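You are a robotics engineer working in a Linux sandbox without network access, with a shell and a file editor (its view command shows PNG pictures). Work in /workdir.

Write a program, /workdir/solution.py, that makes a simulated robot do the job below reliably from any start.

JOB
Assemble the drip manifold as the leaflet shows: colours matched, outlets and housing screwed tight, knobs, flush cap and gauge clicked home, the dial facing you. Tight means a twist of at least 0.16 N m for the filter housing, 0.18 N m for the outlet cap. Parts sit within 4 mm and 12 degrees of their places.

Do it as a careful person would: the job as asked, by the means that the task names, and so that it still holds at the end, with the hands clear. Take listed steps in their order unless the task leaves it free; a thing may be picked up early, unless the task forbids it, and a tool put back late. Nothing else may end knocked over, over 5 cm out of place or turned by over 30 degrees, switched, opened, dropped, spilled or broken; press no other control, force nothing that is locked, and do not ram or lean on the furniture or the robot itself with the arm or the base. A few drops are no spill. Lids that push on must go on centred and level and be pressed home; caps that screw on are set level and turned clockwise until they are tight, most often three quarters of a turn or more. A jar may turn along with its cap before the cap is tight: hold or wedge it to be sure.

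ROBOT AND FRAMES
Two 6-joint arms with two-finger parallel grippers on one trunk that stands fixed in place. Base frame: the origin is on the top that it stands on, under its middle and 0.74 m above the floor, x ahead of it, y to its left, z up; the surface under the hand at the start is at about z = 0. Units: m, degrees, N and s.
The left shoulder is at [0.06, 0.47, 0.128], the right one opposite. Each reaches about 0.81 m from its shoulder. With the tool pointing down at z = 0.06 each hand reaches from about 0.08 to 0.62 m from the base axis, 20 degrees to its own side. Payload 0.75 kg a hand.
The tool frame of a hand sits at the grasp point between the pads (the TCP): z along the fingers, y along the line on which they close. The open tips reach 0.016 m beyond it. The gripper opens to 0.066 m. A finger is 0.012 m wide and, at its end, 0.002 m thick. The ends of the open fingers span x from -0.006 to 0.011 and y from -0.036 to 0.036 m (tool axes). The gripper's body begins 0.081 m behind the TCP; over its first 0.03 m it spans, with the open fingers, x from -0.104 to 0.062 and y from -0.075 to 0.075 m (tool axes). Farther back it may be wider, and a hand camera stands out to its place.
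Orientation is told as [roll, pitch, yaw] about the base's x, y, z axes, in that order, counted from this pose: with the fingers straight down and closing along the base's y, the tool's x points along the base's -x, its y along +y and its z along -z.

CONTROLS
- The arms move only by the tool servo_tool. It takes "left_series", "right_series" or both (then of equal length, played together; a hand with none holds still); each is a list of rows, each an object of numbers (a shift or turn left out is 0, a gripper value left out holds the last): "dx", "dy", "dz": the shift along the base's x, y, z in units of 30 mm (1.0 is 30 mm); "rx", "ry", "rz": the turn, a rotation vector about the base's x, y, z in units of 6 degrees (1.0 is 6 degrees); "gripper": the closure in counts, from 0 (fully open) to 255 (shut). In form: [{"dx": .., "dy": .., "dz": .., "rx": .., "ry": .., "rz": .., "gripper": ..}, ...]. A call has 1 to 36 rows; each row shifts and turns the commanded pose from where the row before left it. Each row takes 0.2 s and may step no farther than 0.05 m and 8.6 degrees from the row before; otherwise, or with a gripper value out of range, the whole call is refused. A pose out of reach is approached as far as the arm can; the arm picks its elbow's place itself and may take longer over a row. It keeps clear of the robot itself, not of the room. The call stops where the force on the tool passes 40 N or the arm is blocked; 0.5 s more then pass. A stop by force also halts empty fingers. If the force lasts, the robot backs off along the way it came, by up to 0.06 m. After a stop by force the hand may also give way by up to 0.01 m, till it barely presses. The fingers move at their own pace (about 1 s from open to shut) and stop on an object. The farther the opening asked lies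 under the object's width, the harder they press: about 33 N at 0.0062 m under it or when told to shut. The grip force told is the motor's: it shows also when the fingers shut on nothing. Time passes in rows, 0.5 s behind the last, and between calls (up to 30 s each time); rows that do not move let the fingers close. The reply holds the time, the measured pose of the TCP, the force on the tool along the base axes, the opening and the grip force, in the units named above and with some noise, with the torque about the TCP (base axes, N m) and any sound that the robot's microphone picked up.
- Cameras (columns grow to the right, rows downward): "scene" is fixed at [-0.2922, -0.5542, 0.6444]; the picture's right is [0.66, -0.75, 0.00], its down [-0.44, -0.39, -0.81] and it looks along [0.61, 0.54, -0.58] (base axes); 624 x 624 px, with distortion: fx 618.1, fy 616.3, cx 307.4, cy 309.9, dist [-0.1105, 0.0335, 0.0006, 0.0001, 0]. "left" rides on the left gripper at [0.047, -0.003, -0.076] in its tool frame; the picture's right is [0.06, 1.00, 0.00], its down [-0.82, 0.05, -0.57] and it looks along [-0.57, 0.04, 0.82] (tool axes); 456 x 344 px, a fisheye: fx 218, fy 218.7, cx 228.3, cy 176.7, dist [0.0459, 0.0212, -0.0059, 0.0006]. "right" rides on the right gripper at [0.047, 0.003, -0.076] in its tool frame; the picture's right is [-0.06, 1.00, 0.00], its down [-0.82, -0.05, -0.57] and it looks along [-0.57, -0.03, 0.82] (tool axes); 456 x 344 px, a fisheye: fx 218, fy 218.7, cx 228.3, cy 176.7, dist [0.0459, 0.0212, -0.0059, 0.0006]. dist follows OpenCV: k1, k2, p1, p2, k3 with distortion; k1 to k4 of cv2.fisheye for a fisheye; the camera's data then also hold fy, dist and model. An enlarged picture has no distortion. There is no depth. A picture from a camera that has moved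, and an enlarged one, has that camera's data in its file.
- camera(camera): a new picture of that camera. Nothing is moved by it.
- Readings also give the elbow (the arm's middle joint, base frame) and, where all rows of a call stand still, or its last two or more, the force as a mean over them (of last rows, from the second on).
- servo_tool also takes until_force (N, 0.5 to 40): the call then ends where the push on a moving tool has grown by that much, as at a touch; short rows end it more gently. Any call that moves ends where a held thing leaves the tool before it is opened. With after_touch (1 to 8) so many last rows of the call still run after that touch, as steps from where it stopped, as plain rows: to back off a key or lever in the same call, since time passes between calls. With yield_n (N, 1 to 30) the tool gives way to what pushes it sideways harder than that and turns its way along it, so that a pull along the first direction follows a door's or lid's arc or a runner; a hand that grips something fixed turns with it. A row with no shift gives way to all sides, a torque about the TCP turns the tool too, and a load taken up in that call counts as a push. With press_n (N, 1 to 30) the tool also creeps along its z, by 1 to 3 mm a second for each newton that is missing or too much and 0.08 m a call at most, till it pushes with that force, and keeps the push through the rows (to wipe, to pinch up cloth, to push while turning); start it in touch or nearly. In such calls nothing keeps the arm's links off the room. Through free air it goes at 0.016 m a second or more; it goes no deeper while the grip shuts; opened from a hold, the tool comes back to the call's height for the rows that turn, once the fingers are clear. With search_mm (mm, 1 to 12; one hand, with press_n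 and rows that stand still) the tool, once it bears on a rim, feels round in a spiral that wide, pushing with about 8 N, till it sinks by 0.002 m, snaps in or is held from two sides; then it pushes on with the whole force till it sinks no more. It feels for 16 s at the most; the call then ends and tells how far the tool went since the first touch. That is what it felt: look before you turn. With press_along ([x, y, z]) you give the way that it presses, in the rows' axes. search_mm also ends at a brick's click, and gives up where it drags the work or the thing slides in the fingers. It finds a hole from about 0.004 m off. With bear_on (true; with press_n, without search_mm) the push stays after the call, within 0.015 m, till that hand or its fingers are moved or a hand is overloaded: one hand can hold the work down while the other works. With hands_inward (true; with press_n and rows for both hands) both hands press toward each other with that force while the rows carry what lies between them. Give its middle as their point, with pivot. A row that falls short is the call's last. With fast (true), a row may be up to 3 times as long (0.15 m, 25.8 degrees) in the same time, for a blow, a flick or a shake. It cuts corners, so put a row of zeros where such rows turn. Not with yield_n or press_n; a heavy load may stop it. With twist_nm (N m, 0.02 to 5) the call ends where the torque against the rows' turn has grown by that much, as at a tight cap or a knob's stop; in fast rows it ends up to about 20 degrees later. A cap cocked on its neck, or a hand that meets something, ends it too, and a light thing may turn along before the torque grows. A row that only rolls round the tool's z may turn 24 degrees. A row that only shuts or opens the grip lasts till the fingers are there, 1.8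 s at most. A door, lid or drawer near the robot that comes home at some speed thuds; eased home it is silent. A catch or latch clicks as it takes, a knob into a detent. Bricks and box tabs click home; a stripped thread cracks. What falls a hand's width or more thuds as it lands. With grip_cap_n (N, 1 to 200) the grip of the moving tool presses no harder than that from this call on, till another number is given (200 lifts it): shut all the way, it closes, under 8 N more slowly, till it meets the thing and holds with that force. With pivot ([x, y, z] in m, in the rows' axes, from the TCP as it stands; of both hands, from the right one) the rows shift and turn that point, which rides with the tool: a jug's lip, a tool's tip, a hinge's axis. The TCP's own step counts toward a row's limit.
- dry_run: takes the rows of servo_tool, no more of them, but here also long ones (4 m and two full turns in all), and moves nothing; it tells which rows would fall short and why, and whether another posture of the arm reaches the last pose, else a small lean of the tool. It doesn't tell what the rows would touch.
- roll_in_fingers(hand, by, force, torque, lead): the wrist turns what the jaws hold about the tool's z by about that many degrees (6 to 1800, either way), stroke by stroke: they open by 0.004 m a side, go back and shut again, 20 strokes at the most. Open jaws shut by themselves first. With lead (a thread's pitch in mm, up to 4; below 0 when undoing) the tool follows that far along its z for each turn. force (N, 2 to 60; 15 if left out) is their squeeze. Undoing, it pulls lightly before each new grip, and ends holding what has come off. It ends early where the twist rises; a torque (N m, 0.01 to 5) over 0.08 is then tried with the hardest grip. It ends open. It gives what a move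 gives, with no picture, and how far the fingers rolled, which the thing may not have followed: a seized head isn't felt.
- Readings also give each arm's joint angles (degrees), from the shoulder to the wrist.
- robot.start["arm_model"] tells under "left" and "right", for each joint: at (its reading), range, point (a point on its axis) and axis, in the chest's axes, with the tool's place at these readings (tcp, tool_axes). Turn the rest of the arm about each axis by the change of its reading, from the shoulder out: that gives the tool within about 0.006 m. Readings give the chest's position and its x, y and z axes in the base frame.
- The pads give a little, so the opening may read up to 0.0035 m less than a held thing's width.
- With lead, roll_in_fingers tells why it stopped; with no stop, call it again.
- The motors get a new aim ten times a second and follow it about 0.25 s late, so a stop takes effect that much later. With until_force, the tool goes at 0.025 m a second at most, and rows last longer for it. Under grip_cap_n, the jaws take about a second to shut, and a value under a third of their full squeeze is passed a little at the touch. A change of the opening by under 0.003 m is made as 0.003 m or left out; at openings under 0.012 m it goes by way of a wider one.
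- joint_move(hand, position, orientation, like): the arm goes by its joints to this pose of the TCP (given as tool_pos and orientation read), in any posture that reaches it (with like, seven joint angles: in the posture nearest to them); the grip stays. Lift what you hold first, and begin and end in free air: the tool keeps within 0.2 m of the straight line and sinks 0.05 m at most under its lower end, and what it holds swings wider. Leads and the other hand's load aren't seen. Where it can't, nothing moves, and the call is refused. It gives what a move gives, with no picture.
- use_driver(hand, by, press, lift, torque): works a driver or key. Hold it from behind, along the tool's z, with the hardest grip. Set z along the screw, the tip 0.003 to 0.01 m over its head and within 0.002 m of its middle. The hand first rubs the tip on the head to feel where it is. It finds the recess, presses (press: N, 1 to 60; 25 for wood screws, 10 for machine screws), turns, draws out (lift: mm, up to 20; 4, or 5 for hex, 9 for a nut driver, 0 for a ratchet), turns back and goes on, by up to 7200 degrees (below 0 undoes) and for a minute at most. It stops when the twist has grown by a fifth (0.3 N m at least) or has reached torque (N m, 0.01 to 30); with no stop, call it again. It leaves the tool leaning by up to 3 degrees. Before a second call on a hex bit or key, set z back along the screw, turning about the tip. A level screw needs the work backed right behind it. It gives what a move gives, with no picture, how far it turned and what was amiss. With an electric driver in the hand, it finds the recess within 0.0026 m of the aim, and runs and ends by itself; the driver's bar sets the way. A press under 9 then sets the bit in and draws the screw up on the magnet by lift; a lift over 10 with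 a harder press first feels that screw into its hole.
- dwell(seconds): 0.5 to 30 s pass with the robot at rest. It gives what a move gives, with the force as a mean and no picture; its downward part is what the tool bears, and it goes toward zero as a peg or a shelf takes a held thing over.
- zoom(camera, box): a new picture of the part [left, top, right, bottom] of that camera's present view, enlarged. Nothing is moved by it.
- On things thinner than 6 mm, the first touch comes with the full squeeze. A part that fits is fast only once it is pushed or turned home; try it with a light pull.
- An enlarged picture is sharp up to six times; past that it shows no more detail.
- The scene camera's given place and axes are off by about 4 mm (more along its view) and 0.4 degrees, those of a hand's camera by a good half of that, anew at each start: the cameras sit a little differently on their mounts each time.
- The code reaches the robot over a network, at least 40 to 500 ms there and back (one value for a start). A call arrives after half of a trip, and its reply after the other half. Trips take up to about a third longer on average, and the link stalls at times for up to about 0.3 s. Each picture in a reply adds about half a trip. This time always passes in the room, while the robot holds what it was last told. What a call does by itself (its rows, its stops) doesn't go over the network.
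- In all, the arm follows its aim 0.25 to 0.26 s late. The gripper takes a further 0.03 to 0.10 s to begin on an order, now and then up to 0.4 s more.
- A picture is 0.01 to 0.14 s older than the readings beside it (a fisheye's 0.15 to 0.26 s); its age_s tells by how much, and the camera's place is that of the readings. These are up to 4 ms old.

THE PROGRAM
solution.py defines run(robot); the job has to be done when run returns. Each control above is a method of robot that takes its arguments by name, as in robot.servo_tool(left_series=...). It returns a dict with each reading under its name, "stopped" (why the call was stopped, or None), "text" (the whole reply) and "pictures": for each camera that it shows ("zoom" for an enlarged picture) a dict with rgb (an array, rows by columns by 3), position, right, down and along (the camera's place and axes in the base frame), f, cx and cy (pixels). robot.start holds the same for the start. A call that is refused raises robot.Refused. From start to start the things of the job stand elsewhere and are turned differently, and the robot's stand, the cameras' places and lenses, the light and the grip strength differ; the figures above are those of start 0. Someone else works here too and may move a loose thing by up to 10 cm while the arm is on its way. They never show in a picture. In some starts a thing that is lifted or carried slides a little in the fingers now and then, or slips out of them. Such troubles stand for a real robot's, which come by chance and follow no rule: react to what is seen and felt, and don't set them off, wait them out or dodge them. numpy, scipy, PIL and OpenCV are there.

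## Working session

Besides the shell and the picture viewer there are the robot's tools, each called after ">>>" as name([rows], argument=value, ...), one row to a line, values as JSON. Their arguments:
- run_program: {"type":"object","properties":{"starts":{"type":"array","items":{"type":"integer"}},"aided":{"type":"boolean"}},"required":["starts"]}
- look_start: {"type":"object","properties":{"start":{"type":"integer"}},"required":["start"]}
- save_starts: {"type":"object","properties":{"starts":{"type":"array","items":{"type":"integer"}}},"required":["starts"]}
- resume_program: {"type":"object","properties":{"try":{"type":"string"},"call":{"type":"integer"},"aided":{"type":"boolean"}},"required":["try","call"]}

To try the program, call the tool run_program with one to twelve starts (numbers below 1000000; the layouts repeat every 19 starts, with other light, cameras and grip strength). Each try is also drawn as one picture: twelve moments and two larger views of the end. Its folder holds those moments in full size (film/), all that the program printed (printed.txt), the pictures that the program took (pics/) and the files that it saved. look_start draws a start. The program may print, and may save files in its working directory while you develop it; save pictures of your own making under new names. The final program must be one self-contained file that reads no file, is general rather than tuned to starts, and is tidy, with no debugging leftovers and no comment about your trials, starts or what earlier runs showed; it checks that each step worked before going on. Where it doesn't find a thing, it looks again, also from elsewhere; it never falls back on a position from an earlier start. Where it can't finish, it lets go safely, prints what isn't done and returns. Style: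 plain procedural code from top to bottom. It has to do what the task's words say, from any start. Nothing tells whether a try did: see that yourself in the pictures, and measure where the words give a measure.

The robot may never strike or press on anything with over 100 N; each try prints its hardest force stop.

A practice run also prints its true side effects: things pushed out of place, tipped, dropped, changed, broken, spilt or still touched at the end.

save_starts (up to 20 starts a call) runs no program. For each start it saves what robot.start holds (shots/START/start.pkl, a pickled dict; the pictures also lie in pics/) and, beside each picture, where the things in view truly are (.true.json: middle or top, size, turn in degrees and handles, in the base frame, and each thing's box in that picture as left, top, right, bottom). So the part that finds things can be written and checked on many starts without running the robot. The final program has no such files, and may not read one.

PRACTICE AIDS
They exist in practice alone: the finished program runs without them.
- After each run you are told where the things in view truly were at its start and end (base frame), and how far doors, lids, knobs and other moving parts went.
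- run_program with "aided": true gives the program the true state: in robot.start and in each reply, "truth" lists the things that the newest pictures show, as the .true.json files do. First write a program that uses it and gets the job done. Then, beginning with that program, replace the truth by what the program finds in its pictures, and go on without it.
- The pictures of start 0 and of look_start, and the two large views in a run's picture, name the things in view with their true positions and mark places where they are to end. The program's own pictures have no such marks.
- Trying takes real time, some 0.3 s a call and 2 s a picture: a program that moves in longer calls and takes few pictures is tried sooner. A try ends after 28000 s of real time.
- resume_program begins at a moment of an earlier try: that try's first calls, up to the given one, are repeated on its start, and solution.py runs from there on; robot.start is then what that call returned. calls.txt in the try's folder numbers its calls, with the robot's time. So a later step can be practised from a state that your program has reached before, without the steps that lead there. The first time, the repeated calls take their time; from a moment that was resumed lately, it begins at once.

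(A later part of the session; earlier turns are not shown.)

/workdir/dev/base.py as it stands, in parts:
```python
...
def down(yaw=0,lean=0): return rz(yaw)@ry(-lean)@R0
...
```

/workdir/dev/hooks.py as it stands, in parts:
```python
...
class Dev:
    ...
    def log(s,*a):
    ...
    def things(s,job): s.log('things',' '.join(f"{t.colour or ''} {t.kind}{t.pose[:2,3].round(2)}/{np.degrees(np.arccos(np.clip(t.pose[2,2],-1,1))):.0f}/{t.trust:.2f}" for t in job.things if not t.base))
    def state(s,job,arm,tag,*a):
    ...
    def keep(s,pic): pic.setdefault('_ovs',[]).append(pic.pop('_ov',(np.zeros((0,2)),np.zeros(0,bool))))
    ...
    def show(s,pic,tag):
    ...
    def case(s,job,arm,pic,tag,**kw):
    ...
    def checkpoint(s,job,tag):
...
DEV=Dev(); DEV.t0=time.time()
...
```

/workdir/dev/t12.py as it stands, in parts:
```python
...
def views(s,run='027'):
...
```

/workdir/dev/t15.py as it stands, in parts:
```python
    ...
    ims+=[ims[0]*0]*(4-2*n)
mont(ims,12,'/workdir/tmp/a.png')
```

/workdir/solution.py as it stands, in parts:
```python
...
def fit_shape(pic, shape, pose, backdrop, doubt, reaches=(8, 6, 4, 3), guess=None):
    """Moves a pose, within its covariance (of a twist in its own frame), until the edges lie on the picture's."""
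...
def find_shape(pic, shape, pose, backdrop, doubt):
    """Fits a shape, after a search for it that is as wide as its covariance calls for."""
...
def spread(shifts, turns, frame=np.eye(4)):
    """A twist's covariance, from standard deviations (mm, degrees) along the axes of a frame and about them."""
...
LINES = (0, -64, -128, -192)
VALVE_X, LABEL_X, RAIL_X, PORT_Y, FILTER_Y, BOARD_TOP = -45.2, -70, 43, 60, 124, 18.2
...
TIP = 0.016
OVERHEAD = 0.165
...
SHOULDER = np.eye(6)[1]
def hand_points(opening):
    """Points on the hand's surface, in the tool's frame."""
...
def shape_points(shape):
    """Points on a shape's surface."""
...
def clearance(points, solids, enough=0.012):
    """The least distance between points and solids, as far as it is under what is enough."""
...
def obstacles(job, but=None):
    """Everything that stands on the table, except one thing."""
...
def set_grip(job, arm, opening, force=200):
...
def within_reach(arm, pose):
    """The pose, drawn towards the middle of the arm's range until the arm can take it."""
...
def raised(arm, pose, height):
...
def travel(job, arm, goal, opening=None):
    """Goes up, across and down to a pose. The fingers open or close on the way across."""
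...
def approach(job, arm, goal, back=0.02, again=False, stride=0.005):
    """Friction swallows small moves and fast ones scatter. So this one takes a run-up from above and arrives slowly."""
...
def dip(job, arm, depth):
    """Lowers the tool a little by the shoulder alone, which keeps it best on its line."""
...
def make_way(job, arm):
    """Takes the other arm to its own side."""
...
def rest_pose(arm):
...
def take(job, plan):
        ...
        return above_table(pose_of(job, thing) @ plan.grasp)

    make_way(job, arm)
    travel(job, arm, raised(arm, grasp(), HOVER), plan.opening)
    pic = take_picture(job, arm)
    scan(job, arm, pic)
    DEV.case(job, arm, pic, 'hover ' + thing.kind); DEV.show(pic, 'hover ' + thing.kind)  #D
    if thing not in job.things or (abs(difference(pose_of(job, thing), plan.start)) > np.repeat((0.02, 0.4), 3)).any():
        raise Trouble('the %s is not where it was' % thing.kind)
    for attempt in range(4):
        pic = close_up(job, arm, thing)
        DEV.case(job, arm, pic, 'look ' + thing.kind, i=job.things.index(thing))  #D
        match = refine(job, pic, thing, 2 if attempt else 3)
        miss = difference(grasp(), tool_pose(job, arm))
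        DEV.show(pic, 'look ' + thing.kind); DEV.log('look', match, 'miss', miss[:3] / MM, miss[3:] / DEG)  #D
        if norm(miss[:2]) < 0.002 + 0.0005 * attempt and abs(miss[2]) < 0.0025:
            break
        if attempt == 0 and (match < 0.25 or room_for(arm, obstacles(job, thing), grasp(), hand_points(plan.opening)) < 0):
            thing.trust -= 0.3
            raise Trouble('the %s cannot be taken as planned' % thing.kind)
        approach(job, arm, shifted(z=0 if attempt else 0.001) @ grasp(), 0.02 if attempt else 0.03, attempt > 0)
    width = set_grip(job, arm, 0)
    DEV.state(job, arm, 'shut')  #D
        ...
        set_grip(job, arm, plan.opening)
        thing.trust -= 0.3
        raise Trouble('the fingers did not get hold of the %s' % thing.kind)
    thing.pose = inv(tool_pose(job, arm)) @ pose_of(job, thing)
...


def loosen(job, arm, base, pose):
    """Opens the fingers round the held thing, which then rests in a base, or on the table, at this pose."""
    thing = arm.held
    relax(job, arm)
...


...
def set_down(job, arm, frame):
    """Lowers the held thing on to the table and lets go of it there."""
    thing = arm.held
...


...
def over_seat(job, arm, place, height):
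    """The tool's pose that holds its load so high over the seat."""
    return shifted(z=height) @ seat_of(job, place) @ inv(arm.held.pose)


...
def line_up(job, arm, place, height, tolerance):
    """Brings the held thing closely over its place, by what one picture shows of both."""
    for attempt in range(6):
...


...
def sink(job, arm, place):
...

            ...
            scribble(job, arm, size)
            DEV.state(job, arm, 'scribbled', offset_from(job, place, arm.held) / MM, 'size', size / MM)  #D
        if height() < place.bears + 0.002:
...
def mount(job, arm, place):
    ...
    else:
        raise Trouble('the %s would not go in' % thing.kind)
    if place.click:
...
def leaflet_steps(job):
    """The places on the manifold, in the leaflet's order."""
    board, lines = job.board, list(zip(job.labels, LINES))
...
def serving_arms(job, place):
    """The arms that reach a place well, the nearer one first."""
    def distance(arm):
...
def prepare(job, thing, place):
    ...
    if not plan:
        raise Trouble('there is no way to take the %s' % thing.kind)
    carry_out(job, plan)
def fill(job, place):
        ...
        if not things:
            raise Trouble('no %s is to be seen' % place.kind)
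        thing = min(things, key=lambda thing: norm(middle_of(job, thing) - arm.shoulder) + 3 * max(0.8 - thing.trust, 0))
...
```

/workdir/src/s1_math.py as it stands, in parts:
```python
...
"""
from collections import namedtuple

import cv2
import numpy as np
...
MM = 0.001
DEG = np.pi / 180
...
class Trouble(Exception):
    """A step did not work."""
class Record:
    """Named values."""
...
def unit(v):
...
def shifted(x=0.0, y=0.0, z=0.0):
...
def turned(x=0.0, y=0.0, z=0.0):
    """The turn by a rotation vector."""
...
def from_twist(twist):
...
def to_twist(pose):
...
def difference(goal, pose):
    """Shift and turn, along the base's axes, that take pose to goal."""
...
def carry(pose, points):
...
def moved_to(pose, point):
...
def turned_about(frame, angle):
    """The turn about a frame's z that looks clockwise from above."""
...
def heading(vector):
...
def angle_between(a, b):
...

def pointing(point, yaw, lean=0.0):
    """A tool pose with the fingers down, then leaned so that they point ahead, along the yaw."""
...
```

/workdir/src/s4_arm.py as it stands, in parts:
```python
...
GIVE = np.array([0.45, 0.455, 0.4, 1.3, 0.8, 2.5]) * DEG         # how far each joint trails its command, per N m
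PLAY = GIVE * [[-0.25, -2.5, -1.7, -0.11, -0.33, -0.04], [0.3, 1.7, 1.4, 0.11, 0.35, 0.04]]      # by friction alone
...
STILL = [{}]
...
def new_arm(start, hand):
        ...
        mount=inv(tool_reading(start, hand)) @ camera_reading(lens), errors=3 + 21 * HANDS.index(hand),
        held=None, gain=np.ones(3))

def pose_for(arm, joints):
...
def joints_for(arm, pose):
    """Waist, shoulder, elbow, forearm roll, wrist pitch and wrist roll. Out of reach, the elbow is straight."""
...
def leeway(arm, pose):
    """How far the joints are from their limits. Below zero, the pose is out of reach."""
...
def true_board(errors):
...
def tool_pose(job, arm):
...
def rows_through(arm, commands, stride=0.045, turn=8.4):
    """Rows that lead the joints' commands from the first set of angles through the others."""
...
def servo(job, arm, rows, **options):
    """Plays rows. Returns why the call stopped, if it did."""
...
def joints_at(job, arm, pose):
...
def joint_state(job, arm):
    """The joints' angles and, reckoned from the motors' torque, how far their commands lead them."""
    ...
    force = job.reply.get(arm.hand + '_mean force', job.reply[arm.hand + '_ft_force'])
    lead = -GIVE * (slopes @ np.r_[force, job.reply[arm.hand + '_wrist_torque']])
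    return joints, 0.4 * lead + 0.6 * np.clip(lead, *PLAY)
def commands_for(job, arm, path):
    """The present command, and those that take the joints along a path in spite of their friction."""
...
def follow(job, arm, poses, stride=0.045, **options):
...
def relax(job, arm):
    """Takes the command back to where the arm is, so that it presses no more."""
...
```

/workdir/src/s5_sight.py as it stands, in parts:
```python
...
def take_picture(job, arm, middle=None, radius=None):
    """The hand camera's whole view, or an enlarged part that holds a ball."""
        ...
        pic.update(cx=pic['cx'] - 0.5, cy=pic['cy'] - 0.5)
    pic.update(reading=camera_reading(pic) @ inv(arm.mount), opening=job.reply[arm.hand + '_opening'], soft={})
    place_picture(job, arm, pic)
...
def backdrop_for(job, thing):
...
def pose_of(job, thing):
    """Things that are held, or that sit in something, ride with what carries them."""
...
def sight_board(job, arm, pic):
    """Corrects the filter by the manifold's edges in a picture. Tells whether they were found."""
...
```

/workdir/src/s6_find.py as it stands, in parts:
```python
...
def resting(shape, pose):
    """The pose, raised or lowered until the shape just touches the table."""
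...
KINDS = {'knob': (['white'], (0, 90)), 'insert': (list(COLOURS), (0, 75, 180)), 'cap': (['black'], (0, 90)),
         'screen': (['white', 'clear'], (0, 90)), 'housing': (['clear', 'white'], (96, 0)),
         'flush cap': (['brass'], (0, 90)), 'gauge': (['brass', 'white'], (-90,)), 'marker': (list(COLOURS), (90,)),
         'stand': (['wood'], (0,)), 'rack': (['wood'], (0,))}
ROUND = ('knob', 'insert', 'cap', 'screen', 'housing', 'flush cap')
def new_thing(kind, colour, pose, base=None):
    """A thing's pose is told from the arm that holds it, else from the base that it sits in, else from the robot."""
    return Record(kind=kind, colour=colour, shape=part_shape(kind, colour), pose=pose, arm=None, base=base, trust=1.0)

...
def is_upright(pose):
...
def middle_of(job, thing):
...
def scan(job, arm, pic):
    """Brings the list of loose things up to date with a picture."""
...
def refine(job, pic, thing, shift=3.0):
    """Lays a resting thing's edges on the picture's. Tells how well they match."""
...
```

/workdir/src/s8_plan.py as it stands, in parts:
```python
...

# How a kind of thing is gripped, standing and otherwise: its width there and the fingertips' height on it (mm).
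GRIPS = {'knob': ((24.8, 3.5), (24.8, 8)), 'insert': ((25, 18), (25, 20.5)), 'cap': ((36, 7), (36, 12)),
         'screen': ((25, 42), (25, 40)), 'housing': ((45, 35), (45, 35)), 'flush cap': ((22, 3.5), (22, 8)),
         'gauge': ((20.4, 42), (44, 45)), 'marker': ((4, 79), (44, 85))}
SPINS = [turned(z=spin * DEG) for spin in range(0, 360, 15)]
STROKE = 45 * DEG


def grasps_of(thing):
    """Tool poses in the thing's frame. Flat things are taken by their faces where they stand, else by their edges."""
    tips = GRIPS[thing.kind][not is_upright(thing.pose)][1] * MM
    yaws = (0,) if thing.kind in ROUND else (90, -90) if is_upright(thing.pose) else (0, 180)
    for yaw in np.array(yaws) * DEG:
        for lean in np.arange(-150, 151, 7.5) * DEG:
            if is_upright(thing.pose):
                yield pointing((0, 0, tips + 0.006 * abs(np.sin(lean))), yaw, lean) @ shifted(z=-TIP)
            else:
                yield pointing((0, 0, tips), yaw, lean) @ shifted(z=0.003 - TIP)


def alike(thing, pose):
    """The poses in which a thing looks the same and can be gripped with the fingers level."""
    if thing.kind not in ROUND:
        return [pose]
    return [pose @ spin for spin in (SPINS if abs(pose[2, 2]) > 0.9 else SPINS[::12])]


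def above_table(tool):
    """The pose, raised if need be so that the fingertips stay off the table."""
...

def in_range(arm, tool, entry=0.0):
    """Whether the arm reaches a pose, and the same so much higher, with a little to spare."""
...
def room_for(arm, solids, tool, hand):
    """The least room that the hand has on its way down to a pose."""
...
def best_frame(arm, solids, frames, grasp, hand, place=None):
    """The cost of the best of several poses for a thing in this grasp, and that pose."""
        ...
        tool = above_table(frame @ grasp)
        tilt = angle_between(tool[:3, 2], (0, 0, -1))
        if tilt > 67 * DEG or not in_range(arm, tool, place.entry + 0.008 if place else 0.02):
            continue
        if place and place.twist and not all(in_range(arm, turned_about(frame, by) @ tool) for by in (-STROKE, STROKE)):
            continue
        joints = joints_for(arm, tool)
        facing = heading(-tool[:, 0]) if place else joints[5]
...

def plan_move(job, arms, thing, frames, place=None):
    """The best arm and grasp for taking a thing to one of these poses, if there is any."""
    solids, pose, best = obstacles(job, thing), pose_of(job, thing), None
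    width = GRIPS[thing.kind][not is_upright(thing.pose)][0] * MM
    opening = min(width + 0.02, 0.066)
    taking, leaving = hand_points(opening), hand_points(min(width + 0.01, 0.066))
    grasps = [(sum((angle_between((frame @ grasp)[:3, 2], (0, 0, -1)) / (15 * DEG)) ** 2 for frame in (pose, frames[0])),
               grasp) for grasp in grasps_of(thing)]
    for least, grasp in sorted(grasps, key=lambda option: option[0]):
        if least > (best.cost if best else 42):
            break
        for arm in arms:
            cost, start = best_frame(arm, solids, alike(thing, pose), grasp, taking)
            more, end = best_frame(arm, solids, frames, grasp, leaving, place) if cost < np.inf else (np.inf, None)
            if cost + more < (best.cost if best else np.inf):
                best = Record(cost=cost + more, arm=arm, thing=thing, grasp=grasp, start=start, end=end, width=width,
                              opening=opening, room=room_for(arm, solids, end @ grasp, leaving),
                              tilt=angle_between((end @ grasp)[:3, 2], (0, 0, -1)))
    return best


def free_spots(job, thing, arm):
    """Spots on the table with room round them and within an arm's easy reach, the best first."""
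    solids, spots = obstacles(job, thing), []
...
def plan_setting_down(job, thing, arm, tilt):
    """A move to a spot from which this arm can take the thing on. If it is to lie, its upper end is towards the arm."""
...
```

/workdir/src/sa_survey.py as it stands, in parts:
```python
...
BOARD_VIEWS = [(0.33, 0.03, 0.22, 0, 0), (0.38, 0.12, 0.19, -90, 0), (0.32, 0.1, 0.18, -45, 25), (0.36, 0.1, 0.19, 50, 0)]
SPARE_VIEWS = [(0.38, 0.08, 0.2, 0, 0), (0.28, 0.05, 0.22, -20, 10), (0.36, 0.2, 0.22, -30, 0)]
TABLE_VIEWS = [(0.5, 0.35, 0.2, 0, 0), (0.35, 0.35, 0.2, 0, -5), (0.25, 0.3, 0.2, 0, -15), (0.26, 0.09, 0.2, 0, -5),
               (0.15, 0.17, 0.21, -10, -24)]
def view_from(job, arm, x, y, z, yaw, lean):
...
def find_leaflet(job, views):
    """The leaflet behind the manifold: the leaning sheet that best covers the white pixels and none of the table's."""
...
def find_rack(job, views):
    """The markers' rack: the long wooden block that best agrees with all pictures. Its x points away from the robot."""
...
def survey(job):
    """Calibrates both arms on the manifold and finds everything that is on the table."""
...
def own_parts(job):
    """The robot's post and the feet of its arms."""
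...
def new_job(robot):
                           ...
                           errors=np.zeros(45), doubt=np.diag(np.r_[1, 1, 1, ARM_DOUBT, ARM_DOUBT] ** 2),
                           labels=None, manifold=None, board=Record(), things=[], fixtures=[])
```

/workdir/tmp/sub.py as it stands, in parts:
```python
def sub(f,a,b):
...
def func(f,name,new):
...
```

```bash
cd /workdir && cat > tmp/ed.py <<'EOF'
import sys; sys.path.insert(0,'/workdir/tmp')
from sub import *
# ---- planning
s=open('/workdir/src/s8_plan.py').read()
a=s.index('# How a kind of thing is gripped'); b=s.index('def alike')
s=s[:a]+'''# How a kind of thing is gripped, standing and otherwise: its width there and the fingertips' height on it (mm).
GRIPS = {'knob': ([(24.8, 3.5)], [(24.8, 8)]), 'insert': ([(25, 18)], [(25, 20.5)]), 'cap': ([(36, 7)], [(36, 12)]),
         'screen': ([(25.2, 42)], [(25.2, 40)]), 'housing': ([(45, 33)], [(45, 35)]),
         'flush cap': ([(22, 3.5)], [(22, 8)]), 'gauge': ([(20.4, 38)], [(44, 45), (20, 17)]),
         'marker': ([(4, 79)], [(44, 85)])}
SPINS = [turned(z=spin * DEG) for spin in range(0, 360, 15)]
STROKE = 45 * DEG
BENT = 37 * DEG       # with a straighter elbow, the joints' friction alone comes near the force that stops the arm


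def grasps_of(thing):
    """Widths and tool poses in the thing's frame. Flat things are taken by their faces where they stand."""
    upright = is_upright(thing.pose)
    yaws = (0,) if thing.kind in ROUND else (90, -90) if upright else (0, 180)
    for width, tips in np.array(GRIPS[thing.kind][not upright]) * MM:
        hand = hand_points(width + 0.004)
        for yaw, lean in product(np.array(yaws) * DEG, np.arange(-150, 151, 7.5) * DEG):
            if upright:
                grasp = pointing((0, 0, tips + 0.006 * abs(np.sin(lean))), yaw, lean) @ shifted(z=-TIP)
            else:
                grasp = pointing((0, 0, tips), yaw, lean) @ shifted(z=0.003 - TIP)
            if clearance(carry(grasp, hand), thing.shape) > 0:
                yield width, grasp


'''+s[b:]
open('/workdir/src/s8_plan.py','w').write(s)
sub('s1_math.py','from collections import namedtuple\n','from collections import namedtuple\nfrom itertools import product\n')
func('s8_plan.py','in_range','''
def in_range(arm, tool, entry, bent=0.0):
    """Whether the arm reaches a pose, and the same so much higher, with a little to spare."""
    spare = unit((tool[:3, 3] - arm.shoulder) * (1, 1, 0)) * 0.005 + (0, 0, entry)
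    return min(leeway(arm, tool), leeway(arm, shifted(*spare) @ tool)) > 0 and joints_for(arm, tool)[2] > bent
''')
sub('s8_plan.py','''        if tilt > 67 * DEG or not in_range(arm, tool, place.entry + 0.008 if place else 0.02):
            continue
        if place and place.twist and not all(in_range(arm, turned_about(frame, by) @ tool) for by in (-STROKE, STROKE)):
            continue
''','''        entry, bent = (place.entry + 0.008, BENT) if place else (0.02, 0)
        turns = (-STROKE, STROKE) if place and place.twist else ()
        if (tilt > 67 * DEG or not in_range(arm, tool, entry, bent)
                or not all(in_range(arm, turned_about(frame, by) @ tool, 0, BENT) for by in turns)):
            continue
''')
func('s8_plan.py','plan_move','''
def plan_move(job, arms, thing, frames, place=None):
    """The best arm and grasp for taking a thing to one of these poses, if there is any."""
    def least_cost(grip):
        return sum((tilt_of(frame @ grip[1]) / (15 * DEG)) ** 2 for frame in (pose, frames[0]))

    solids, pose, best = obstacles(job, thing), pose_of(job, thing), None
    for width, grasp in sorted(grasps_of(thing), key=least_cost):
        if least_cost((width, grasp)) > (best.cost if best else 42):
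            break
        for arm, gap in product(arms, (0.02, 0.012)):
            opening = min(width + gap, 0.066)
            leaving = hand_points(min(width + 0.011, 0.066))
            cost, start = best_frame(arm, solids, alike(thing, pose), grasp, hand_points(opening),
                                     place if thing.base is job.board else None)
            more, end = best_frame(arm, solids, frames, grasp, leaving, place) if cost < np.inf else (np.inf, None)
            cost += more + 2 * (gap < 0.02)
            if cost < (best.cost if best else np.inf):
                best = Record(cost=cost, arm=arm, thing=thing, grasp=grasp, start=start, end=end, width=width,
                              opening=opening, room=room_for(arm, solids, end @ grasp, leaving),
                              tilt=tilt_of(end @ grasp))
    return best
''')
sub('s8_plan.py','tilt = angle_between(tool[:3, 2], (0, 0, -1))','tilt = tilt_of(tool)')
sub('s1_math.py','def pointing(','''def tilt_of(tool):
    """How far the fingers are from pointing straight down."""
    return np.arccos(np.clip(-tool[2, 2], -1, 1))


def pointing(''')
EOF
python tmp/ed.py
cat > src/s9_handle.py <<'EOF'
# ---------------------------------------------------------------- taking and setting down

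HOVER = 0.06


def close_up(job, arm, thing, margin=0.025):
    radius = norm(np.ptp(shape_points(thing.shape), axis=0)) / 2 + margin
    return take_picture(job, arm, middle_of(job, thing), radius)


def check_in_hand(job, arm, pic):
    """Makes sure that the held thing is still in the fingers, and measures how it sits there."""
    thing = arm.held
    if job.reply[arm.hand + '_opening'] < max(arm.width - 0.009, 0.0005):
        raise Trouble('the %s has left the fingers' % thing.kind)
    for wide in (1, 3):
        doubt = spread((2.5 * wide, 1, 2 * wide), (1.5, 3 * wide, 1.5), inv(thing.pose) @ shifted(z=TIP))
        fit = find_shape(pic, thing.shape, pic['tool'] @ thing.pose, backdrop_for(job, thing), doubt)
        if fit.match > 0.4:
            break
    DEV.case(job, arm, pic, 'hand ' + thing.kind); DEV.keep(pic); DEV.show(pic, 'hand ' + thing.kind)  #D
    if fit.match > 0.3:
        thing.pose = thing.pose @ from_twist(fit.twist)
    DEV.log('in hand', to_twist(thing.pose @ arm.grasp) / np.r_[[MM] * 3, [DEG] * 3], 'match', fit.match, fit.count)  #D


def shut_on(job, arm, thing, frame):
    """Shuts the fingers on a thing that stands at this pose."""
    width = set_grip(job, arm, 0)
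    DEV.state(job, arm, 'shut')  #D
    if not max(arm.width - 0.005, 0.0005) < width < arm.width + 0.003:
        raise Trouble('the fingers did not get hold of the %s' % thing.kind)
    pose = inv(tool_pose(job, arm)) @ frame
    thing.pose = shifted(y=-carry(pose, arm.grasp[:3, 3])[1]) @ pose
    thing.arm, thing.base, arm.held = arm, None, thing


def grip(job, plan):
    """Grips a thing as planned, after a close look at it."""
    arm, thing = plan.arm, plan.thing
    thing.pose = thing.pose @ inv(pose_of(job, thing)) @ plan.start
    arm.grasp, arm.width = plan.grasp, plan.width
    DEV.log('TAKE', thing.colour, thing.kind, arm.hand, plan.start[:3, 3], 'cost', plan.cost, 'tilts', tilt_of(plan.start @ plan.grasp) / DEG, plan.tilt / DEG, 'room', plan.room / MM, 't', job.reply['clock'])  #D

    def grasp():
        return above_table(pose_of(job, thing) @ plan.grasp)

    make_way(job, arm)
    travel(job, arm, raised(arm, grasp(), HOVER), plan.opening)
    pic = take_picture(job, arm)
    if thing.base is job.board:
        sight_board_again(job, arm, pic)
    else:
        scan(job, arm, pic)
    DEV.case(job, arm, pic, 'hover ' + thing.kind); DEV.show(pic, 'hover ' + thing.kind)  #D
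    if thing not in job.things or (abs(difference(pose_of(job, thing), plan.start)) > np.repeat((0.02, 0.4), 3)).any():
        raise Trouble('the %s is not where it was' % thing.kind)
    thing.trust -= 0.3
    for attempt in range(4):
        pic = close_up(job, arm, thing)
        DEV.case(job, arm, pic, 'look ' + thing.kind, i=job.things.index(thing))  #D
        if thing.base is job.board:
            sight_board(job, arm, pic)
        else:
            match = refine(job, pic, thing, 2 if attempt else 3)
            if attempt == 0 and (match < 0.25 or room_for(arm, obstacles(job, thing), grasp(), hand_points(plan.opening)) < 0):
                DEV.show(pic, 'look ' + thing.kind); DEV.log('look', match)  #D
                raise Trouble('the %s cannot be taken as planned' % thing.kind)
        miss = difference(grasp(), tool_pose(job, arm))
        DEV.show(pic, 'look ' + thing.kind); DEV.log('look', 0. if thing.base is job.board else match, 'miss', miss[:3] / MM, miss[3:] / DEG)  #D
        if norm(miss[:2]) < 0.002 + 0.0005 * attempt and abs(miss[2]) < 0.0025:
            break
        approach(job, arm, shifted(z=0 if attempt else 0.001) @ grasp(), 0.02 if attempt else 0.03, attempt > 0)
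    shut_on(job, arm, thing, pose_of(job, thing))
    thing.trust = 1.0


def lift(job, arm):
    follow(job, arm, [raised(arm, tool_pose(job, arm), height) for height in (0.015, 0.03, 0.05)], 0.02)
    check_in_hand(job, arm, close_up(job, arm, arm.held))


def loosen(job, arm, base, pose):
    """Opens the fingers round the held thing, which then rests in a base, or on the table, at this pose."""
    thing = arm.held
    relax(job, arm)
    thing.arm, thing.base, thing.pose, arm.held = None, base, pose, None
    set_grip(job, arm, arm.width + 0.011)


def withdraw(job, arm):
    follow(job, arm, [raised(arm, tool_pose(job, arm), height) for height in (0.015, 0.035, HOVER)], 0.025)


def set_down(job, arm, frame):
    """Lowers the held thing on to the table and lets go of it there."""
    thing = arm.held
    travel(job, arm, raised(arm, frame @ inv(thing.pose), 0.04))
    check_in_hand(job, arm, close_up(job, arm, thing))
    approach(job, arm, shifted(z=0.004) @ within_reach(arm, frame @ inv(thing.pose)), 0.025)
    dip(job, arm, pose_of(job, thing)[2, 3] - frame[2, 3] + 0.004)
    DEV.state(job, arm, 'down', (pose_of(job, thing)[:3, 3] - frame[:3, 3]) / MM)  #D
    loosen(job, arm, None, moved_to(frame, np.r_[pose_of(job, thing)[:2, 3], frame[2, 3]]))
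    thing.trust = 0.8
    withdraw(job, arm)


# ---------------------------------------------------------------- putting a part in

UP, DOWN = (0, 0, 1), [0, 0, -1]


def seat_of(job, place):
    return true_board(job.errors) @ place.frame


def offset_from(job, place):
    """Where the part's lower end is, told from where it belongs."""
    return pose_of(job, place.thing)[:3, 3] - seat_of(job, place)[:3, 3]


def over_seat(job, arm, place, height):
    """The tool's pose that holds its load so high over the seat."""
    return within_reach(arm, shifted(z=height) @ seat_of(job, place) @ inv(arm.held.pose))


def line_up(job, arm, place, height, tolerance):
    """Brings the held thing closely over its place, by what one picture shows of both."""
    for attempt in range(6):
        approach(job, arm, over_seat(job, arm, place, height + (0.0045 if attempt else 0.007)), again=attempt > 0)
        if attempt in (0, 3):
            pic = take_picture(job, arm, carry(seat_of(job, place), (0, 0, height + 0.01)), 0.06)
            sight_board(job, arm, pic)
            DEV.keep(pic)  #D
            check_in_hand(job, arm, pic)
        DEV.log('line up', offset_from(job, place) / MM - (0, 0, height / MM))  #D
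        if norm(offset_from(job, place)[:2]) < tolerance * (1 + attempt / 6):
            return


def scribble(job, arm, size):
    """Rubs the held thing quickly to and fro with the wrist, and sweeps it slowly across that."""
    joints, lead = joint_state(job, arm)
    tool = tool_pose(job, arm)
    ends = np.array([(pose_for(arm, joints + step) @ arm.held.pose)[:3, 3] for step in np.eye(7, 6, -1) * 1e-6])
    slopes = (ends[1:] - ends[0]).T / 1e-6 * (1, 1, 0, 1, 1, 0)
    along = unit(np.cross(tool[:3, 2], UP) if tilt_of(tool) > 20 * DEG else (ends[0] - arm.shoulder) * (1, 1, 0))
    slack = 0.0013 + 1.2 * GIVE @ (along @ slopes) ** 2
    rub = np.r_[0, 0, 0, np.linalg.pinv(slopes[:2, 3:5]) @ along[:2], 0] * (size + slack)
    sweep = np.linalg.pinv(slopes) @ np.cross(along, UP) * (size + 0.0013)
    shares = np.interp(range(33), (0, 8, 24, 32), (0, 1, -1, 0))
    commands, drag = [], 0
    for row, (share, step) in enumerate(zip(shares, np.diff(shares, prepend=0))):
        drag = np.clip(drag + 6 * step * sweep[1], PLAY[0, 1] - PLAY[1, 1], 0) * (row < 32)
        commands.append(joints + lead + rub * np.sin(row * np.pi / 2) + sweep * share + SHOULDER * drag)
    servo(job, arm, rows_through(arm, commands) + STILL)


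def sink(job, arm, place, firmly=False):
    """Lowers the held thing till it is in. If it catches on a rim, feels for the way, lightly at first."""
    height = aim = offset_from(job, place)[2]
    sizes = [0.001, 0.002, 0.0035]
    while height > place.inside:
        if height - aim < 0.003:
            step = min(max(height - place.mouth + 0.003, 0.004), 0.008) if height > place.mouth - 0.007 else 0.006
            dip(job, arm, step)
            aim = min(aim, height + 0.003) - step
            DEV.state(job, arm, 'dip', offset_from(job, place) / MM, 'aim', aim / MM)  #D
        elif sizes:
            scribble(job, arm, sizes.pop(0))
            DEV.state(job, arm, 'scribbled', offset_from(job, place) / MM)  #D
        elif firmly:
            servo(job, arm, STILL * 3, press_n=8, press_along=DOWN, search_mm=4)
            DEV.state(job, arm, 'searched', offset_from(job, place) / MM)  #D
            aim, firmly = offset_from(job, place)[2], False
        else:
            return False
        height = offset_from(job, place)[2]
    if height - aim < 0.003:
        dip(job, arm, 0.005)
    DEV.state(job, arm, 'sunk', offset_from(job, place) / MM)  #D
    return True


def put_in(job, arm, place):
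    """Carries the held thing to its place and lowers it in."""
    travel(job, arm, raised(arm, over_seat(job, arm, place, place.entry), 0.03))
    pic = take_picture(job, arm)
    sight_board_again(job, arm, pic)
    DEV.show(pic, 'base'); DEV.checkpoint(job, 'over ' + place.kind)  #D
    for attempt in range(4):
        if place.entry > place.mouth:
            line_up(job, arm, place, place.entry, 0.0025)
        line_up(job, arm, place, place.mouth, 0.001)
        sunk = sink(job, arm, place, attempt > 0)
        allow_for_sliding(job)
        if sunk:
            return
        relax(job, arm)
        follow(job, arm, [over_seat(job, arm, place, place.entry + 0.015)], 0.02)
    raise Trouble('the %s would not go in' % place.kind)


# ---------------------------------------------------------------- making it fast

PITCH = 0.002
TIGHT = 0.3           # N m, which leaves room for the error of the reading


def press(job, arm, forces):
    """Presses straight down, ever harder, till something clicks. Tells whether it did."""
    job.heard = ''
    for force in forces:
        servo(job, arm, STILL * 12, press_n=force, press_along=DOWN)
        DEV.state(job, arm, 'pressed', force, job.heard)  #D
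        if 'snap' in job.heard or 'click' in job.heard:
            return True
    return False


def press_on_top(job, arm, place):
    """Presses a part home with the shut fingertips. Tells whether it clicked."""
    top = shape_points(place.thing.shape)[:, 2].max()
    over = moved_to(tool_pose(job, arm), carry(pose_of(job, place.thing), (0, 0, top + 0.006))) @ shifted(z=-TIP)
    set_grip(job, arm, 0.004)
    for attempt in range(2):
        approach(job, arm, over, again=attempt > 0)
    dip(job, arm, 0.008)
    clicked = press(job, arm, (20, 26, 31))
    relax(job, arm)
    withdraw(job, arm)
    set_grip(job, arm, 0.066)
    return clicked


def free_turn(job, arm, place, sense):
    """How far the hand can go round the seat's axis from its planned grasp, clockwise (1) or back (-1)."""
    solids, hand = obstacles(job, place.thing), hand_points(min(arm.width + 0.011, 0.066))
    seat = seat_of(job, place)
    for angle in np.arange(5, 305, 5) * DEG:
        tool = turned_about(seat, sense * angle) @ seat @ arm.grasp
        if (not in_range(arm, tool, 0.01, BENT) or sense * joints_for(arm, tool)[5] > 150 * DEG
                or clearance(carry(tool, hand), solids) < 0.003):
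            break
    return sense * (angle - 5 * DEG)


def go_round(job, arm, place, angle, pitch=0.0, push=0.0, pace=8.3, **options):
    """Turns the hand clockwise about the seat's axis, following a thread. Tells how far it got."""
    tool, seat = tool_pose(job, arm), seat_of(job, place)
    path = [shifted(z=-pitch * by / (2 * np.pi)) @ turned_about(seat, by) @ tool
            for by in np.linspace(0, angle, 2 + int(abs(angle) / (pace * DEG)))[1:]]
    commands = commands_for(job, arm, [joints_at(job, arm, pose) for pose in path])
    commands[1:] = [command + SHOULDER * push for command in commands[1:]]
    servo(job, arm, rows_through(arm, commands, turn=8.55) + STILL * 2, **options)
    short = -difference(path[-1], tool_pose(job, arm))[5] * np.sign(angle)
    return angle - np.sign(angle) * ((short + 20 * DEG) % (2 * np.pi) - 20 * DEG)


def regrip(job, arm, place, by, height):
    """Lets go of a part on its thread, goes round it and grips it again."""
    thing = arm.held
    loosen(job, arm, job.board, place.frame @ shifted(z=height))
    go_round(job, arm, place, by)
    sight_board(job, arm, take_picture(job, arm))
    spin = heading((inv(seat_of(job, place)) @ tool_pose(job, arm) @ inv(arm.grasp))[:, 0])
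    frame = seat_of(job, place) @ shifted(z=height) @ turned(z=spin)
    for attempt in range(3):
        miss = difference(frame @ arm.grasp, tool_pose(job, arm))
        DEV.log('regrip', miss[:3] / MM, miss[3:] / DEG)  #D
        if norm(miss[:2]) < 0.0025 and abs(miss[2]) < 0.004 and norm(miss[3:]) < 2.5 * DEG:
            break
        approach(job, arm, frame @ arm.grasp, 0.012, attempt > 0)
    shut_on(job, arm, thing, frame)


def screw(job, arm, place):
    """Turns the held part clockwise, stroke by stroke, till it is tight. Tells whether it got tight."""
    back, forth = free_turn(job, arm, place, -1), free_turn(job, arm, place, 1)
    at = 0
    DEV.log('strokes', back / DEG, forth / DEG)  #D
    for _ in range(int(2200 * DEG / max(forth - back, 45 * DEG)) + 1):
        by = go_round(job, arm, place, forth - at, PITCH, 0.3 * DEG, twist_nm=0.25)
        at, place.turned = at + by, place.turned + by
        DEV.state(job, arm, 'stroke', by / DEG, 'total', place.turned / DEG, offset_from(job, place) / MM, (job.reply['stopped'] or '')[:60])  #D
        if job.reply['stopped']:
            at += go_round(job, arm, place, 12 * DEG, pace=2)
            DEV.state(job, arm, 'tightened')  #D
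            if job.reply[arm.hand + '_wrist_torque'][2] > TIGHT:
                return True
        regrip(job, arm, place, back - at, max(place.thread - place.turned * PITCH / (2 * np.pi), 0))
        at = back
    return False


def height_seen(job, arm, place):
    """Looks at a part that was put in its place. Tells how high over its seat it is, or None if it is not there."""
    thing, pic = place.thing, close_up(job, arm, place.thing, 0.035)
    sight_board(job, arm, pic)
    DEV.case(job, arm, pic, 'check ' + thing.kind, i=job.things.index(thing)); DEV.keep(pic)  #D
    doubt = spread((0.4, 0.4, 3), (0.7, 0.7, 0.01 if thing.kind in ROUND else 4))
    fit = max((fit_shape(pic, thing.shape, shifted(z=height) @ seat_of(job, place), backdrop_for(job, thing), doubt,
                         (16, 12, 8, 6, 4, 3)) for height in (0, 0.005, 0.01)), key=lambda fit: fit.match)
    DEV.keep(pic); DEV.show(pic, 'check ' + thing.kind); DEV.log('check', fit.match, fit.count, to_twist(inv(seat_of(job, place)) @ fit.pose) / np.r_[[MM] * 3, [DEG] * 3])  #D
    return fit.pose[2, 3] - seat_of(job, place)[2, 3] if fit.match > 0.25 else None


def finish(job, arm, place):
    """Clicks or screws home the part that the hand holds in its place, lets go of it and checks it."""
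    fast = screw(job, arm, place) if place.twist else press(job, arm, (20, 26)) if place.click else True
    allow_for_sliding(job)
    loosen(job, arm, job.board, place.frame)
    height = height_seen(job, arm, place)
    withdraw(job, arm)
    if place.click and not fast:
        fast = press_on_top(job, arm, place)
    place.done = fast
    if not fast:
        raise Trouble('the %s is not fast' % place.kind)
EOF
cat > src/sb_run.py <<'EOF'
# ---------------------------------------------------------------- the job

# Heights (mm) of each part's lower end: at home, surely inside, at the rim, and clear of everything.
HEIGHTS = {'knob': (47, 52, 56, 56), 'insert': (62.5, 68, 78, 78), 'cap': (67.5, 76, 87.5, 87.5),
           'screen': (58, 65, 74.2, 74.2), 'housing': (63.5, 72.5, 74.2, 116), 'flush cap': (123, 127.5, 131.5, 131.5),
           'gauge': (57.5, 65, 72.2, 72.2), 'marker': (22, 32, 42.3, 42.3)}


def new_place(kind, colour, x, y):
    seat, inside, mouth, entry = np.array(HEIGHTS[kind]) * MM
    frame = shifted(x * MM, y * MM, seat)
    return Record(kind=kind, colour=colour, frame=frame, frames=[frame @ spin for spin in SPINS] if kind in ROUND else [frame],
                  inside=inside - seat, mouth=mouth - seat, entry=entry - seat, thread=0.0065, turned=0.0,
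                  click=kind in ('knob', 'flush cap', 'gauge'), twist=kind in ('cap', 'housing'), thing=None, done=False)


def leaflet_steps(job):
    """The places on the manifold, in the leaflet's order."""
    lines = list(zip(job.labels, LINES))
    return ([new_place('knob', None, VALVE_X, y) for _, y in lines]
            + [new_place('insert', colour, 0, y) for colour, y in lines]
            + [new_place('cap', None, 0, y) for _, y in lines]
            + [new_place(kind, None, 0, FILTER_Y) for kind in ('screen', 'housing', 'flush cap')]
            + [new_place('gauge', None, 0, PORT_Y)]
            + [new_place('marker', colour, RAIL_X, y) for colour, y in lines])


def serving_arms(job, place):
    """The arms that reach a place well, the nearer one first."""
    def distance(arm):
        return norm((seat_of(job, place)[:3, 3] - arm.shoulder)[:2])

    near, far = sorted(job.arms, key=distance)
    limit = 0.56 if place.twist else 0.61 if place.kind in ROUND else 0.8
    return [near, far] if distance(far) < limit else [near]


def plan_mounting(job, thing, place):
    """A move to the place. The gauge lies on its dial, so it can only go in sideways, to be turned later."""
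    frames = [true_board(job.errors) @ frame for frame in place.frames]
    if thing.kind == 'gauge' and not is_upright(thing.pose):
        frames = [frames[0] @ turned(z=yaw * DEG) for yaw in (90, 75, 105)]
    return plan_move(job, serving_arms(job, place), thing, frames, place)


def mount(job, plan, place):
    arm, thing, seated = plan.arm, plan.thing, plan.thing.base is job.board
    grip(job, plan)
    place.frame, place.thing = inv(true_board(job.errors)) @ plan.end, thing
    if seated:
        go_round(job, arm, place, difference(plan.end, pose_of(job, thing))[5] * -1, pace=4)
        DEV.state(job, arm, 'turned', difference(plan.end, pose_of(job, thing))[3:] / DEG)  #D
        sink(job, arm, place)
    else:
        lift(job, arm)
        put_in(job, arm, place)
    if thing.kind not in ROUND and abs(heading(place.frame[:, 0])) > 10 * DEG:
        loosen(job, arm, job.board, place.frame @ shifted(z=offset_from(job, place)[2]))
        height_seen(job, arm, place)  #D
        withdraw(job, arm)
    else:
        finish(job, arm, place)


def prepare(job, thing, place):
    """Sets a thing down anew: upright if it can be, and where the arm that mounts it can take it."""
    pose, arm, plan = pose_of(job, thing), serving_arms(job, place)[0], None
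    if thing.kind in ROUND and pose[2, 2] > -0.7:
        plan = plan_setting_down(job, thing, arm, 0)
    if not plan and not is_upright(pose):
        plan = plan_setting_down(job, thing, arm, max(KINDS[thing.kind][1][:2], key=abs))
    if not plan:
        thing.trust -= 0.3
        raise Trouble('there is no way to take the %s' % thing.kind)
    grip(job, plan)
    lift(job, plan.arm)
    set_down(job, plan.arm, plan.end)
    thing.moves += 1


def suitable(job, place):
    return [thing for thing in job.things if (thing.kind, thing.colour) == (place.kind, place.colour)
            and thing.base is not job.board and thing.trust > 0.45]


def look_for(job, place):
    """Looks the table over, first near where the last thing went missing, till a part for the place turns up."""
    def distance(option):
        arm, (x, y, *_) = option
        return norm(job.last_seen[:2] - (x - 0.1, y * arm.side))

    for arm, view in sorted(product(job.arms, TABLE_VIEWS + BOARD_VIEWS + SPARE_VIEWS), key=distance):
        pic = view_from(job, arm, *view)
        sight_board(job, arm, pic)
        scan(job, arm, pic)
        DEV.things(job)  #D
        if any(thing.trust > 0.7 for thing in suitable(job, place)):
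            return


def advance(job, place):
    """Makes the next move towards having the right part home in a place."""
    thing, arm = place.thing, serving_arms(job, place)[0]
    if not thing or thing.base is not job.board:
        if not any(thing.trust > 0.7 for thing in suitable(job, place)):
            look_for(job, place)
        if not suitable(job, place):
            raise Trouble('no %s is to be seen' % place.kind)
        thing = min(suitable(job, place),
                    key=lambda thing: norm(middle_of(job, thing) - arm.shoulder) + 3 * max(0.8 - thing.trust, 0))
    job.last_seen = middle_of(job, thing)
    plan = plan_mounting(job, thing, place) if is_upright(thing.pose) or thing.kind not in ROUND else None
    if plan and (plan.tilt < (32 if thing.kind in ROUND else 47) * DEG or thing.base or thing.moves > 1):
        mount(job, plan, place)
    else:
        prepare(job, thing, place)


def recover(job):
    """Empties the hands and takes them up. What has left the fingers is forgotten, to be looked for."""
    for arm in job.arms:
        thing = arm.held
        if thing and job.reply[arm.hand + '_opening'] > max(arm.width - 0.009, 0.0005):
            relax(job, arm)
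            withdraw(job, arm)
            set_down(job, arm, resting(thing.shape, moved_to(pose_of(job, thing), free_spots(job, thing, arm)[0][:3, 3])))
        elif thing:
            job.things.remove(thing)
            job.last_seen, thing.arm, arm.held = tool_pose(job, arm)[:3, 3], None, None
        if tool_pose(job, arm)[2, 3] < OVERHEAD:
            set_grip(job, arm, max(job.reply[arm.hand + '_opening'], arm.width + 0.011))
            withdraw(job, arm)


def fill(job, place):
    """Gets the right part home in a place. Tells whether that worked."""
    for _ in range(10):
        try:
            advance(job, place)
        except Trouble as trouble:
            print('%s; trying again' % trouble)
            DEV.log('TROUBLE', trouble); DEV.checkpoint(job, 'trouble')  #D
            recover(job)
        if place.done:
            return True
    return False


def run(robot):
    job = new_job(robot)
    survey(job)
    job.places = leaflet_steps(job)
    work(job)


def work(job):
    for number, place in enumerate(job.places):
        if not place.done:
            DEV.checkpoint(job, 'STEP %d %s' % (number, place.kind))  #D
            if not fill(job, place):
                print('Not done: the %s, and what comes after it.' % place.kind)
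                break
    for arm in job.arms:
        travel(job, arm, rest_pose(arm), 0.066)
EOF
cat > tmp/ed.py <<'EOF'
import sys; sys.path.insert(0,'/workdir/tmp')
from sub import *
open('/workdir/src/s5_sight.py','a').write('''

def allow_for_sliding(job, shift=0.0015, turn=0.25 * DEG):
    """The manifold is loose, so it may have moved a little whenever it was touched."""
    job.doubt[:3, :3] += np.diag([shift, shift, turn]) ** 2


def sight_board_again(job, arm, pic):
    """Finds the manifold in a whole picture, also if it has been pushed."""
    for shift in (0, 0.008, 0.03):
        allow_for_sliding(job, shift, 3 * shift)
        if sight_board(job, arm, pic):
            return
    raise Trouble('the manifold is not where it was')
''')
sub('s6_find.py',"arm=None, base=base, trust=1.0)","arm=None, base=base, trust=1.0,\n                  moves=0)")
sub('s4_arm.py',"held=None, gain","held=None, grasp=np.eye(4), width=0.055, gain")
sub('sa_survey.py',"things=[], fixtures=[])","things=[], fixtures=[], places=[], last_seen=np.zeros(3))")
EOF
python tmp/ed.py; python build.py dev solution.py exp/common.py
cat > dev/t16.py <<'EOF'
from t14 import *
import solution
for s in map(int,sys.argv[1:]):
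    V=list(views(s)); job=V[0][0]; job.board=Record(); job.things=[]
    job.fixtures=own_parts(job)+find_leaflet(job,[(a,p) for _,a,p in V]); rack=find_rack(job,[(a,p) for _,a,p in V]); job.things=[rack]+[new_thing('marker',c,shifted(x*MM,0,.005),rack) for x,c in zip((-69,-23,23,69),('blue','green','red','orange'))]
    for _,arm,pic in V: scan(job,arm,pic)
    out=[]
    def note(plan,star): out.append('%s%s/%.0f/%.0f/%.0f'%(plan.arm.hand[0],star,tilt_of(plan.start@plan.grasp)/DEG,plan.tilt/DEG,plan.cost))
    def mo(job,plan,place):
        t=plan.thing; note(plan,''); t.base=job.board; t.pose=place.frame=inv(true_board(job.errors))@plan.end; place.thing=t
        place.done=t.kind in ROUND or abs(heading(place.frame[:,0]))<.2
        if place.twist: plan.arm.grasp,plan.arm.width=plan.grasp,plan.width; out.append('(%.0f)'%((free_turn(job,plan.arm,place,1)-free_turn(job,plan.arm,place,-1))/DEG))
        if t.kind=='gauge': out.append('(yaw %.0f room %.0f)'%(heading(place.frame[:,0])/DEG,plan.room/MM))
    def gr(job,plan): note(plan,'*'); plan.thing.pose=plan.end
    solution.mount=mo; solution.grip=gr; solution.lift=solution.set_down=solution.recover=lambda *a:0; solution.look_for=lambda *a:out.append('LOOK'); t0=time.time()
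    for p in leaflet_steps(job):
        out.append('|'+p.kind[:3])
        if not fill(job,p): out.append('FAIL')
    print(s,round(time.time()-t0),' '.join(out))
EOF
cd dev; (python t16.py 0 1 2 3 4 > ../tmp/o1 2>&1 &  python t16.py 5 7 8 10 12 > ../tmp/o2 2>&1; wait); cat ../tmp/o1 ../tmp/o2 | uniq | cut -c1-700
```

```text
there is no way to take the gauge; trying again
no gauge is to be seen; trying again
0 23 |kno l/0/0/3 |kno r/0/0/3 |kno r/8/8/4 |kno r/0/0/3 |ins l/8/8/8 |ins r/8/8/7 |ins r/7/7/7 |ins l*/0/0/0 r/7/7/7 |cap l/8/8/2 (125) |cap r/0/0/1 (295) |cap r/0/0/1 (295) |cap l*/0/0/0 r/0/0/1 (295) |scr l/0/0/0 |hou l*/36/60/24 l/0/0/0 (295) |flu l/0/0/10 |gau LOOK LOOK LOOK LOOK LOOK LOOK LOOK LOOK FAIL |mar r/30/30/10 |mar r/15/15/4 |mar r/0/0/1 |mar r/0/0/2
1 13 |kno r/0/0/3 |kno r/0/0/3 |kno r/7/7/4 |kno r/0/0/3 |ins l*/0/0/0 r/8/8/7 |ins l*/0/0/0 r/7/7/7 |ins r/7/7/7 |ins r/15/15/8 |cap r/8/8/2 (100) |cap r/0/0/1 (295) |cap r/0/0/1 (295) |cap r/15/15/3 (285) |scr l/0/0/0 |hou l*/44/52/24 l/0/0/0 (295) |flu l/0/0/10 |gau l/45/45/22 (yaw 90 room 9) l/15/15/5 (yaw 0 room 12) |mar r/23/23/7 |mar r/8/8/2 |mar r/0/0/1 |mar r/0/0/2
2 15 |kno r/15/15/5 |kno r/8/8/4 |kno r/0/0/3 |kno r/0/0/4 |ins l/23/23/10 |ins r/8/8/7 |ins r/7/7/7 |ins l*/0/0/0 r/7/7/7 |cap l/23/23/6 (105) |cap r/8/8/2 (110) |cap r/7/7/2 (300) |cap r/30/30/9 (200) |scr l/8/8/1 |hou l*/36/60/31 l/0/0/0 (295) |flu l/0/0/10 |gau l*/0/0/1 l*/0/0/0 l*/0/0/0 l*/0/0/0 l*/0/0/0 l*/0/0/0 l*/0/0/0 l*/0/0/0 l*/0/0/0 l*/0/0/0 FAIL |mar r/38/38/15 |mar r/22/22/7 |mar r/8/8/2 |mar r/0/0/2
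3 13 |kno l/0/0/3 |kno r/0/0/3 |kno r/0/0/3 |kno r/0/0/3 |ins l/15/15/8 |ins l*/0/0/0 r/8/8/7 |ins r/8/8/7 |ins r/7/7/7 |cap l/15/15/3 (125) |cap r/15/15/3 (130) |cap r/0/0/1 (295) |cap l*/0/0/0 r/0/0/1 (295) |scr l/0/0/0 |hou l*/36/60/35 l/0/0/0 (295) |flu l/0/0/10 |gau l/45/45/21 (yaw 90 room 9) l/0/0/3 (yaw -0 room 12) |mar r/38/38/15 |mar r/22/22/7 |mar r/8/8/2 |mar r/0/0/2
4 14 |kno l/8/8/4 |kno r/0/0/3 |kno r/0/0/3 |kno r/8/8/3 |ins l/15/15/8 |ins r/8/8/7 |ins r/7/7/7 |ins r/7/7/8 |cap l/23/23/6 (100) |cap r/15/15/3 (135) |cap r/0/0/1 (295) |cap r/0/0/1 (295) |scr l/0/0/0 |hou l*/44/52/23 l/0/0/0 (295) |flu l/0/0/10 |gau l*/0/0/2 l*/0/0/0 l*/0/0/0 l*/0/0/0 l*/0/0/0 l*/0/0/0 l*/0/0/0 l*/0/0/0 l*/0/0/0 l*/0/0/0 FAIL |mar r/45/45/20 |mar r/23/23/7 |mar r/8/8/2 |mar r/0/0/2
5 11 |kno l/0/0/3 |kno l/8/8/3 |kno r/0/0/3 |kno r/0/0/3 |ins l/8/8/7 |ins l/15/15/8 |ins r/8/8/7 |ins r/7/7/7 |cap l/0/0/1 (295) |cap l/23/23/6 (120) |cap r/8/8/2 (140) |cap r/8/8/1 (290) |scr l/0/0/0 |hou l*/44/52/24 l/0/0/0 (295) |flu l/0/0/10 |gau l/45/45/24 (yaw 90 room 9) l/0/0/3 (yaw 0 room 12) |mar r/52/52/28 |mar r/38/38/15 |mar r/23/23/6 |mar r/8/8/2
7 15 |kno l/8/8/3 |kno r/0/0/3 |kno r/0/0/3 |kno r/0/0/3 |ins l/15/15/8 |ins l*/0/0/0 r/8/8/7 |ins r/8/7/7 |ins r/7/7/7 |cap l/23/23/6 (100) |cap r/8/8/2 (125) |cap r/0/0/1 (295) |cap r/0/0/1 (295) |scr l/0/0/0 |hou l*/36/60/24 l/0/0/0 (295) |flu l/0/0/10 |gau l*/0/0/0 l*/0/0/0 l*/0/0/0 l*/0/0/0 l*/0/0/0 l*/0/0/0 l*/0/0/0 l*/0/0/0 l*/0/0/0 l*/0/0/0 FAIL |mar r/38/38/15 |mar r/22/22/7 |mar r/8/8/2 |mar r/0/0/2
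8 15 |kno l/0/0/3 |kno r/0/0/3 |kno r/0/0/3 |kno r/0/0/3 |ins l/7/7/7 |ins l/8/8/7 |ins r/8/8/7 |ins l*/0/0/0 r/7/7/7 |cap l/0/0/1 (295) |cap r/8/8/2 (120) |cap r/0/0/1 (295) |cap r/0/0/1 (295) |scr l/0/0/0 |hou l*/36/60/24 l/0/0/0 (295) |flu l/0/0/10 |gau l*/0/0/1 l/45/45/22 (yaw 90 room 9) l/0/0/3 (yaw 0 room 12) |mar r/38/38/15 |mar r/23/23/7 |mar r/0/0/1 |mar r/0/0/2
10 11 |kno l/15/15/4 |kno r/0/0/3 |kno r/0/0/3 |kno r/0/0/3 |ins l/15/15/8 |ins r/30/30/14 |ins r/8/8/7 |ins r/7/7/7 |cap l/23/23/6 (100) |cap r/7/7/3 (45) |cap r/0/0/1 (295) |cap r/0/0/1 (295) |scr l/0/0/0 |hou l*/44/52/23 l/0/0/0 (295) |flu l/0/0/10 |gau l/45/45/22 (yaw 90 room 9) l/8/8/4 (yaw 0 room 12) |mar r/38/38/15 |mar r/22/22/7 |mar r/7/7/2 |mar r/0/0/2
12 18 |kno r/0/0/3 |kno r/0/0/3 |kno r/7/7/3 |kno r/0/0/3 |ins r/8/8/7 |ins r/15/15/8 |ins r/8/8/7 |ins r/7/7/7 |cap r/8/8/2 (125) |cap r/0/0/1 (295) |cap r/23/23/6 (290) |cap LOOK l*/15/15/3 LOOK r*/45/45/23 LOOK r/0/0/1 (295) |scr l/8/8/1 |hou l*/36/60/25 l/8/8/1 (105) |flu l/8/8/12 |gau l*/0/0/0 l*/0/0/0 l*/0/0/0 l*/0/0/0 l*/0/0/0 l*/0/0/0 l*/0/0/0 l*/0/0/0 l*/0/0/0 l*/0/0/0 FAIL |mar r/22/22/7 |mar r/8/8/2 |mar r/0/0/2 |mar r/0/0/2
```

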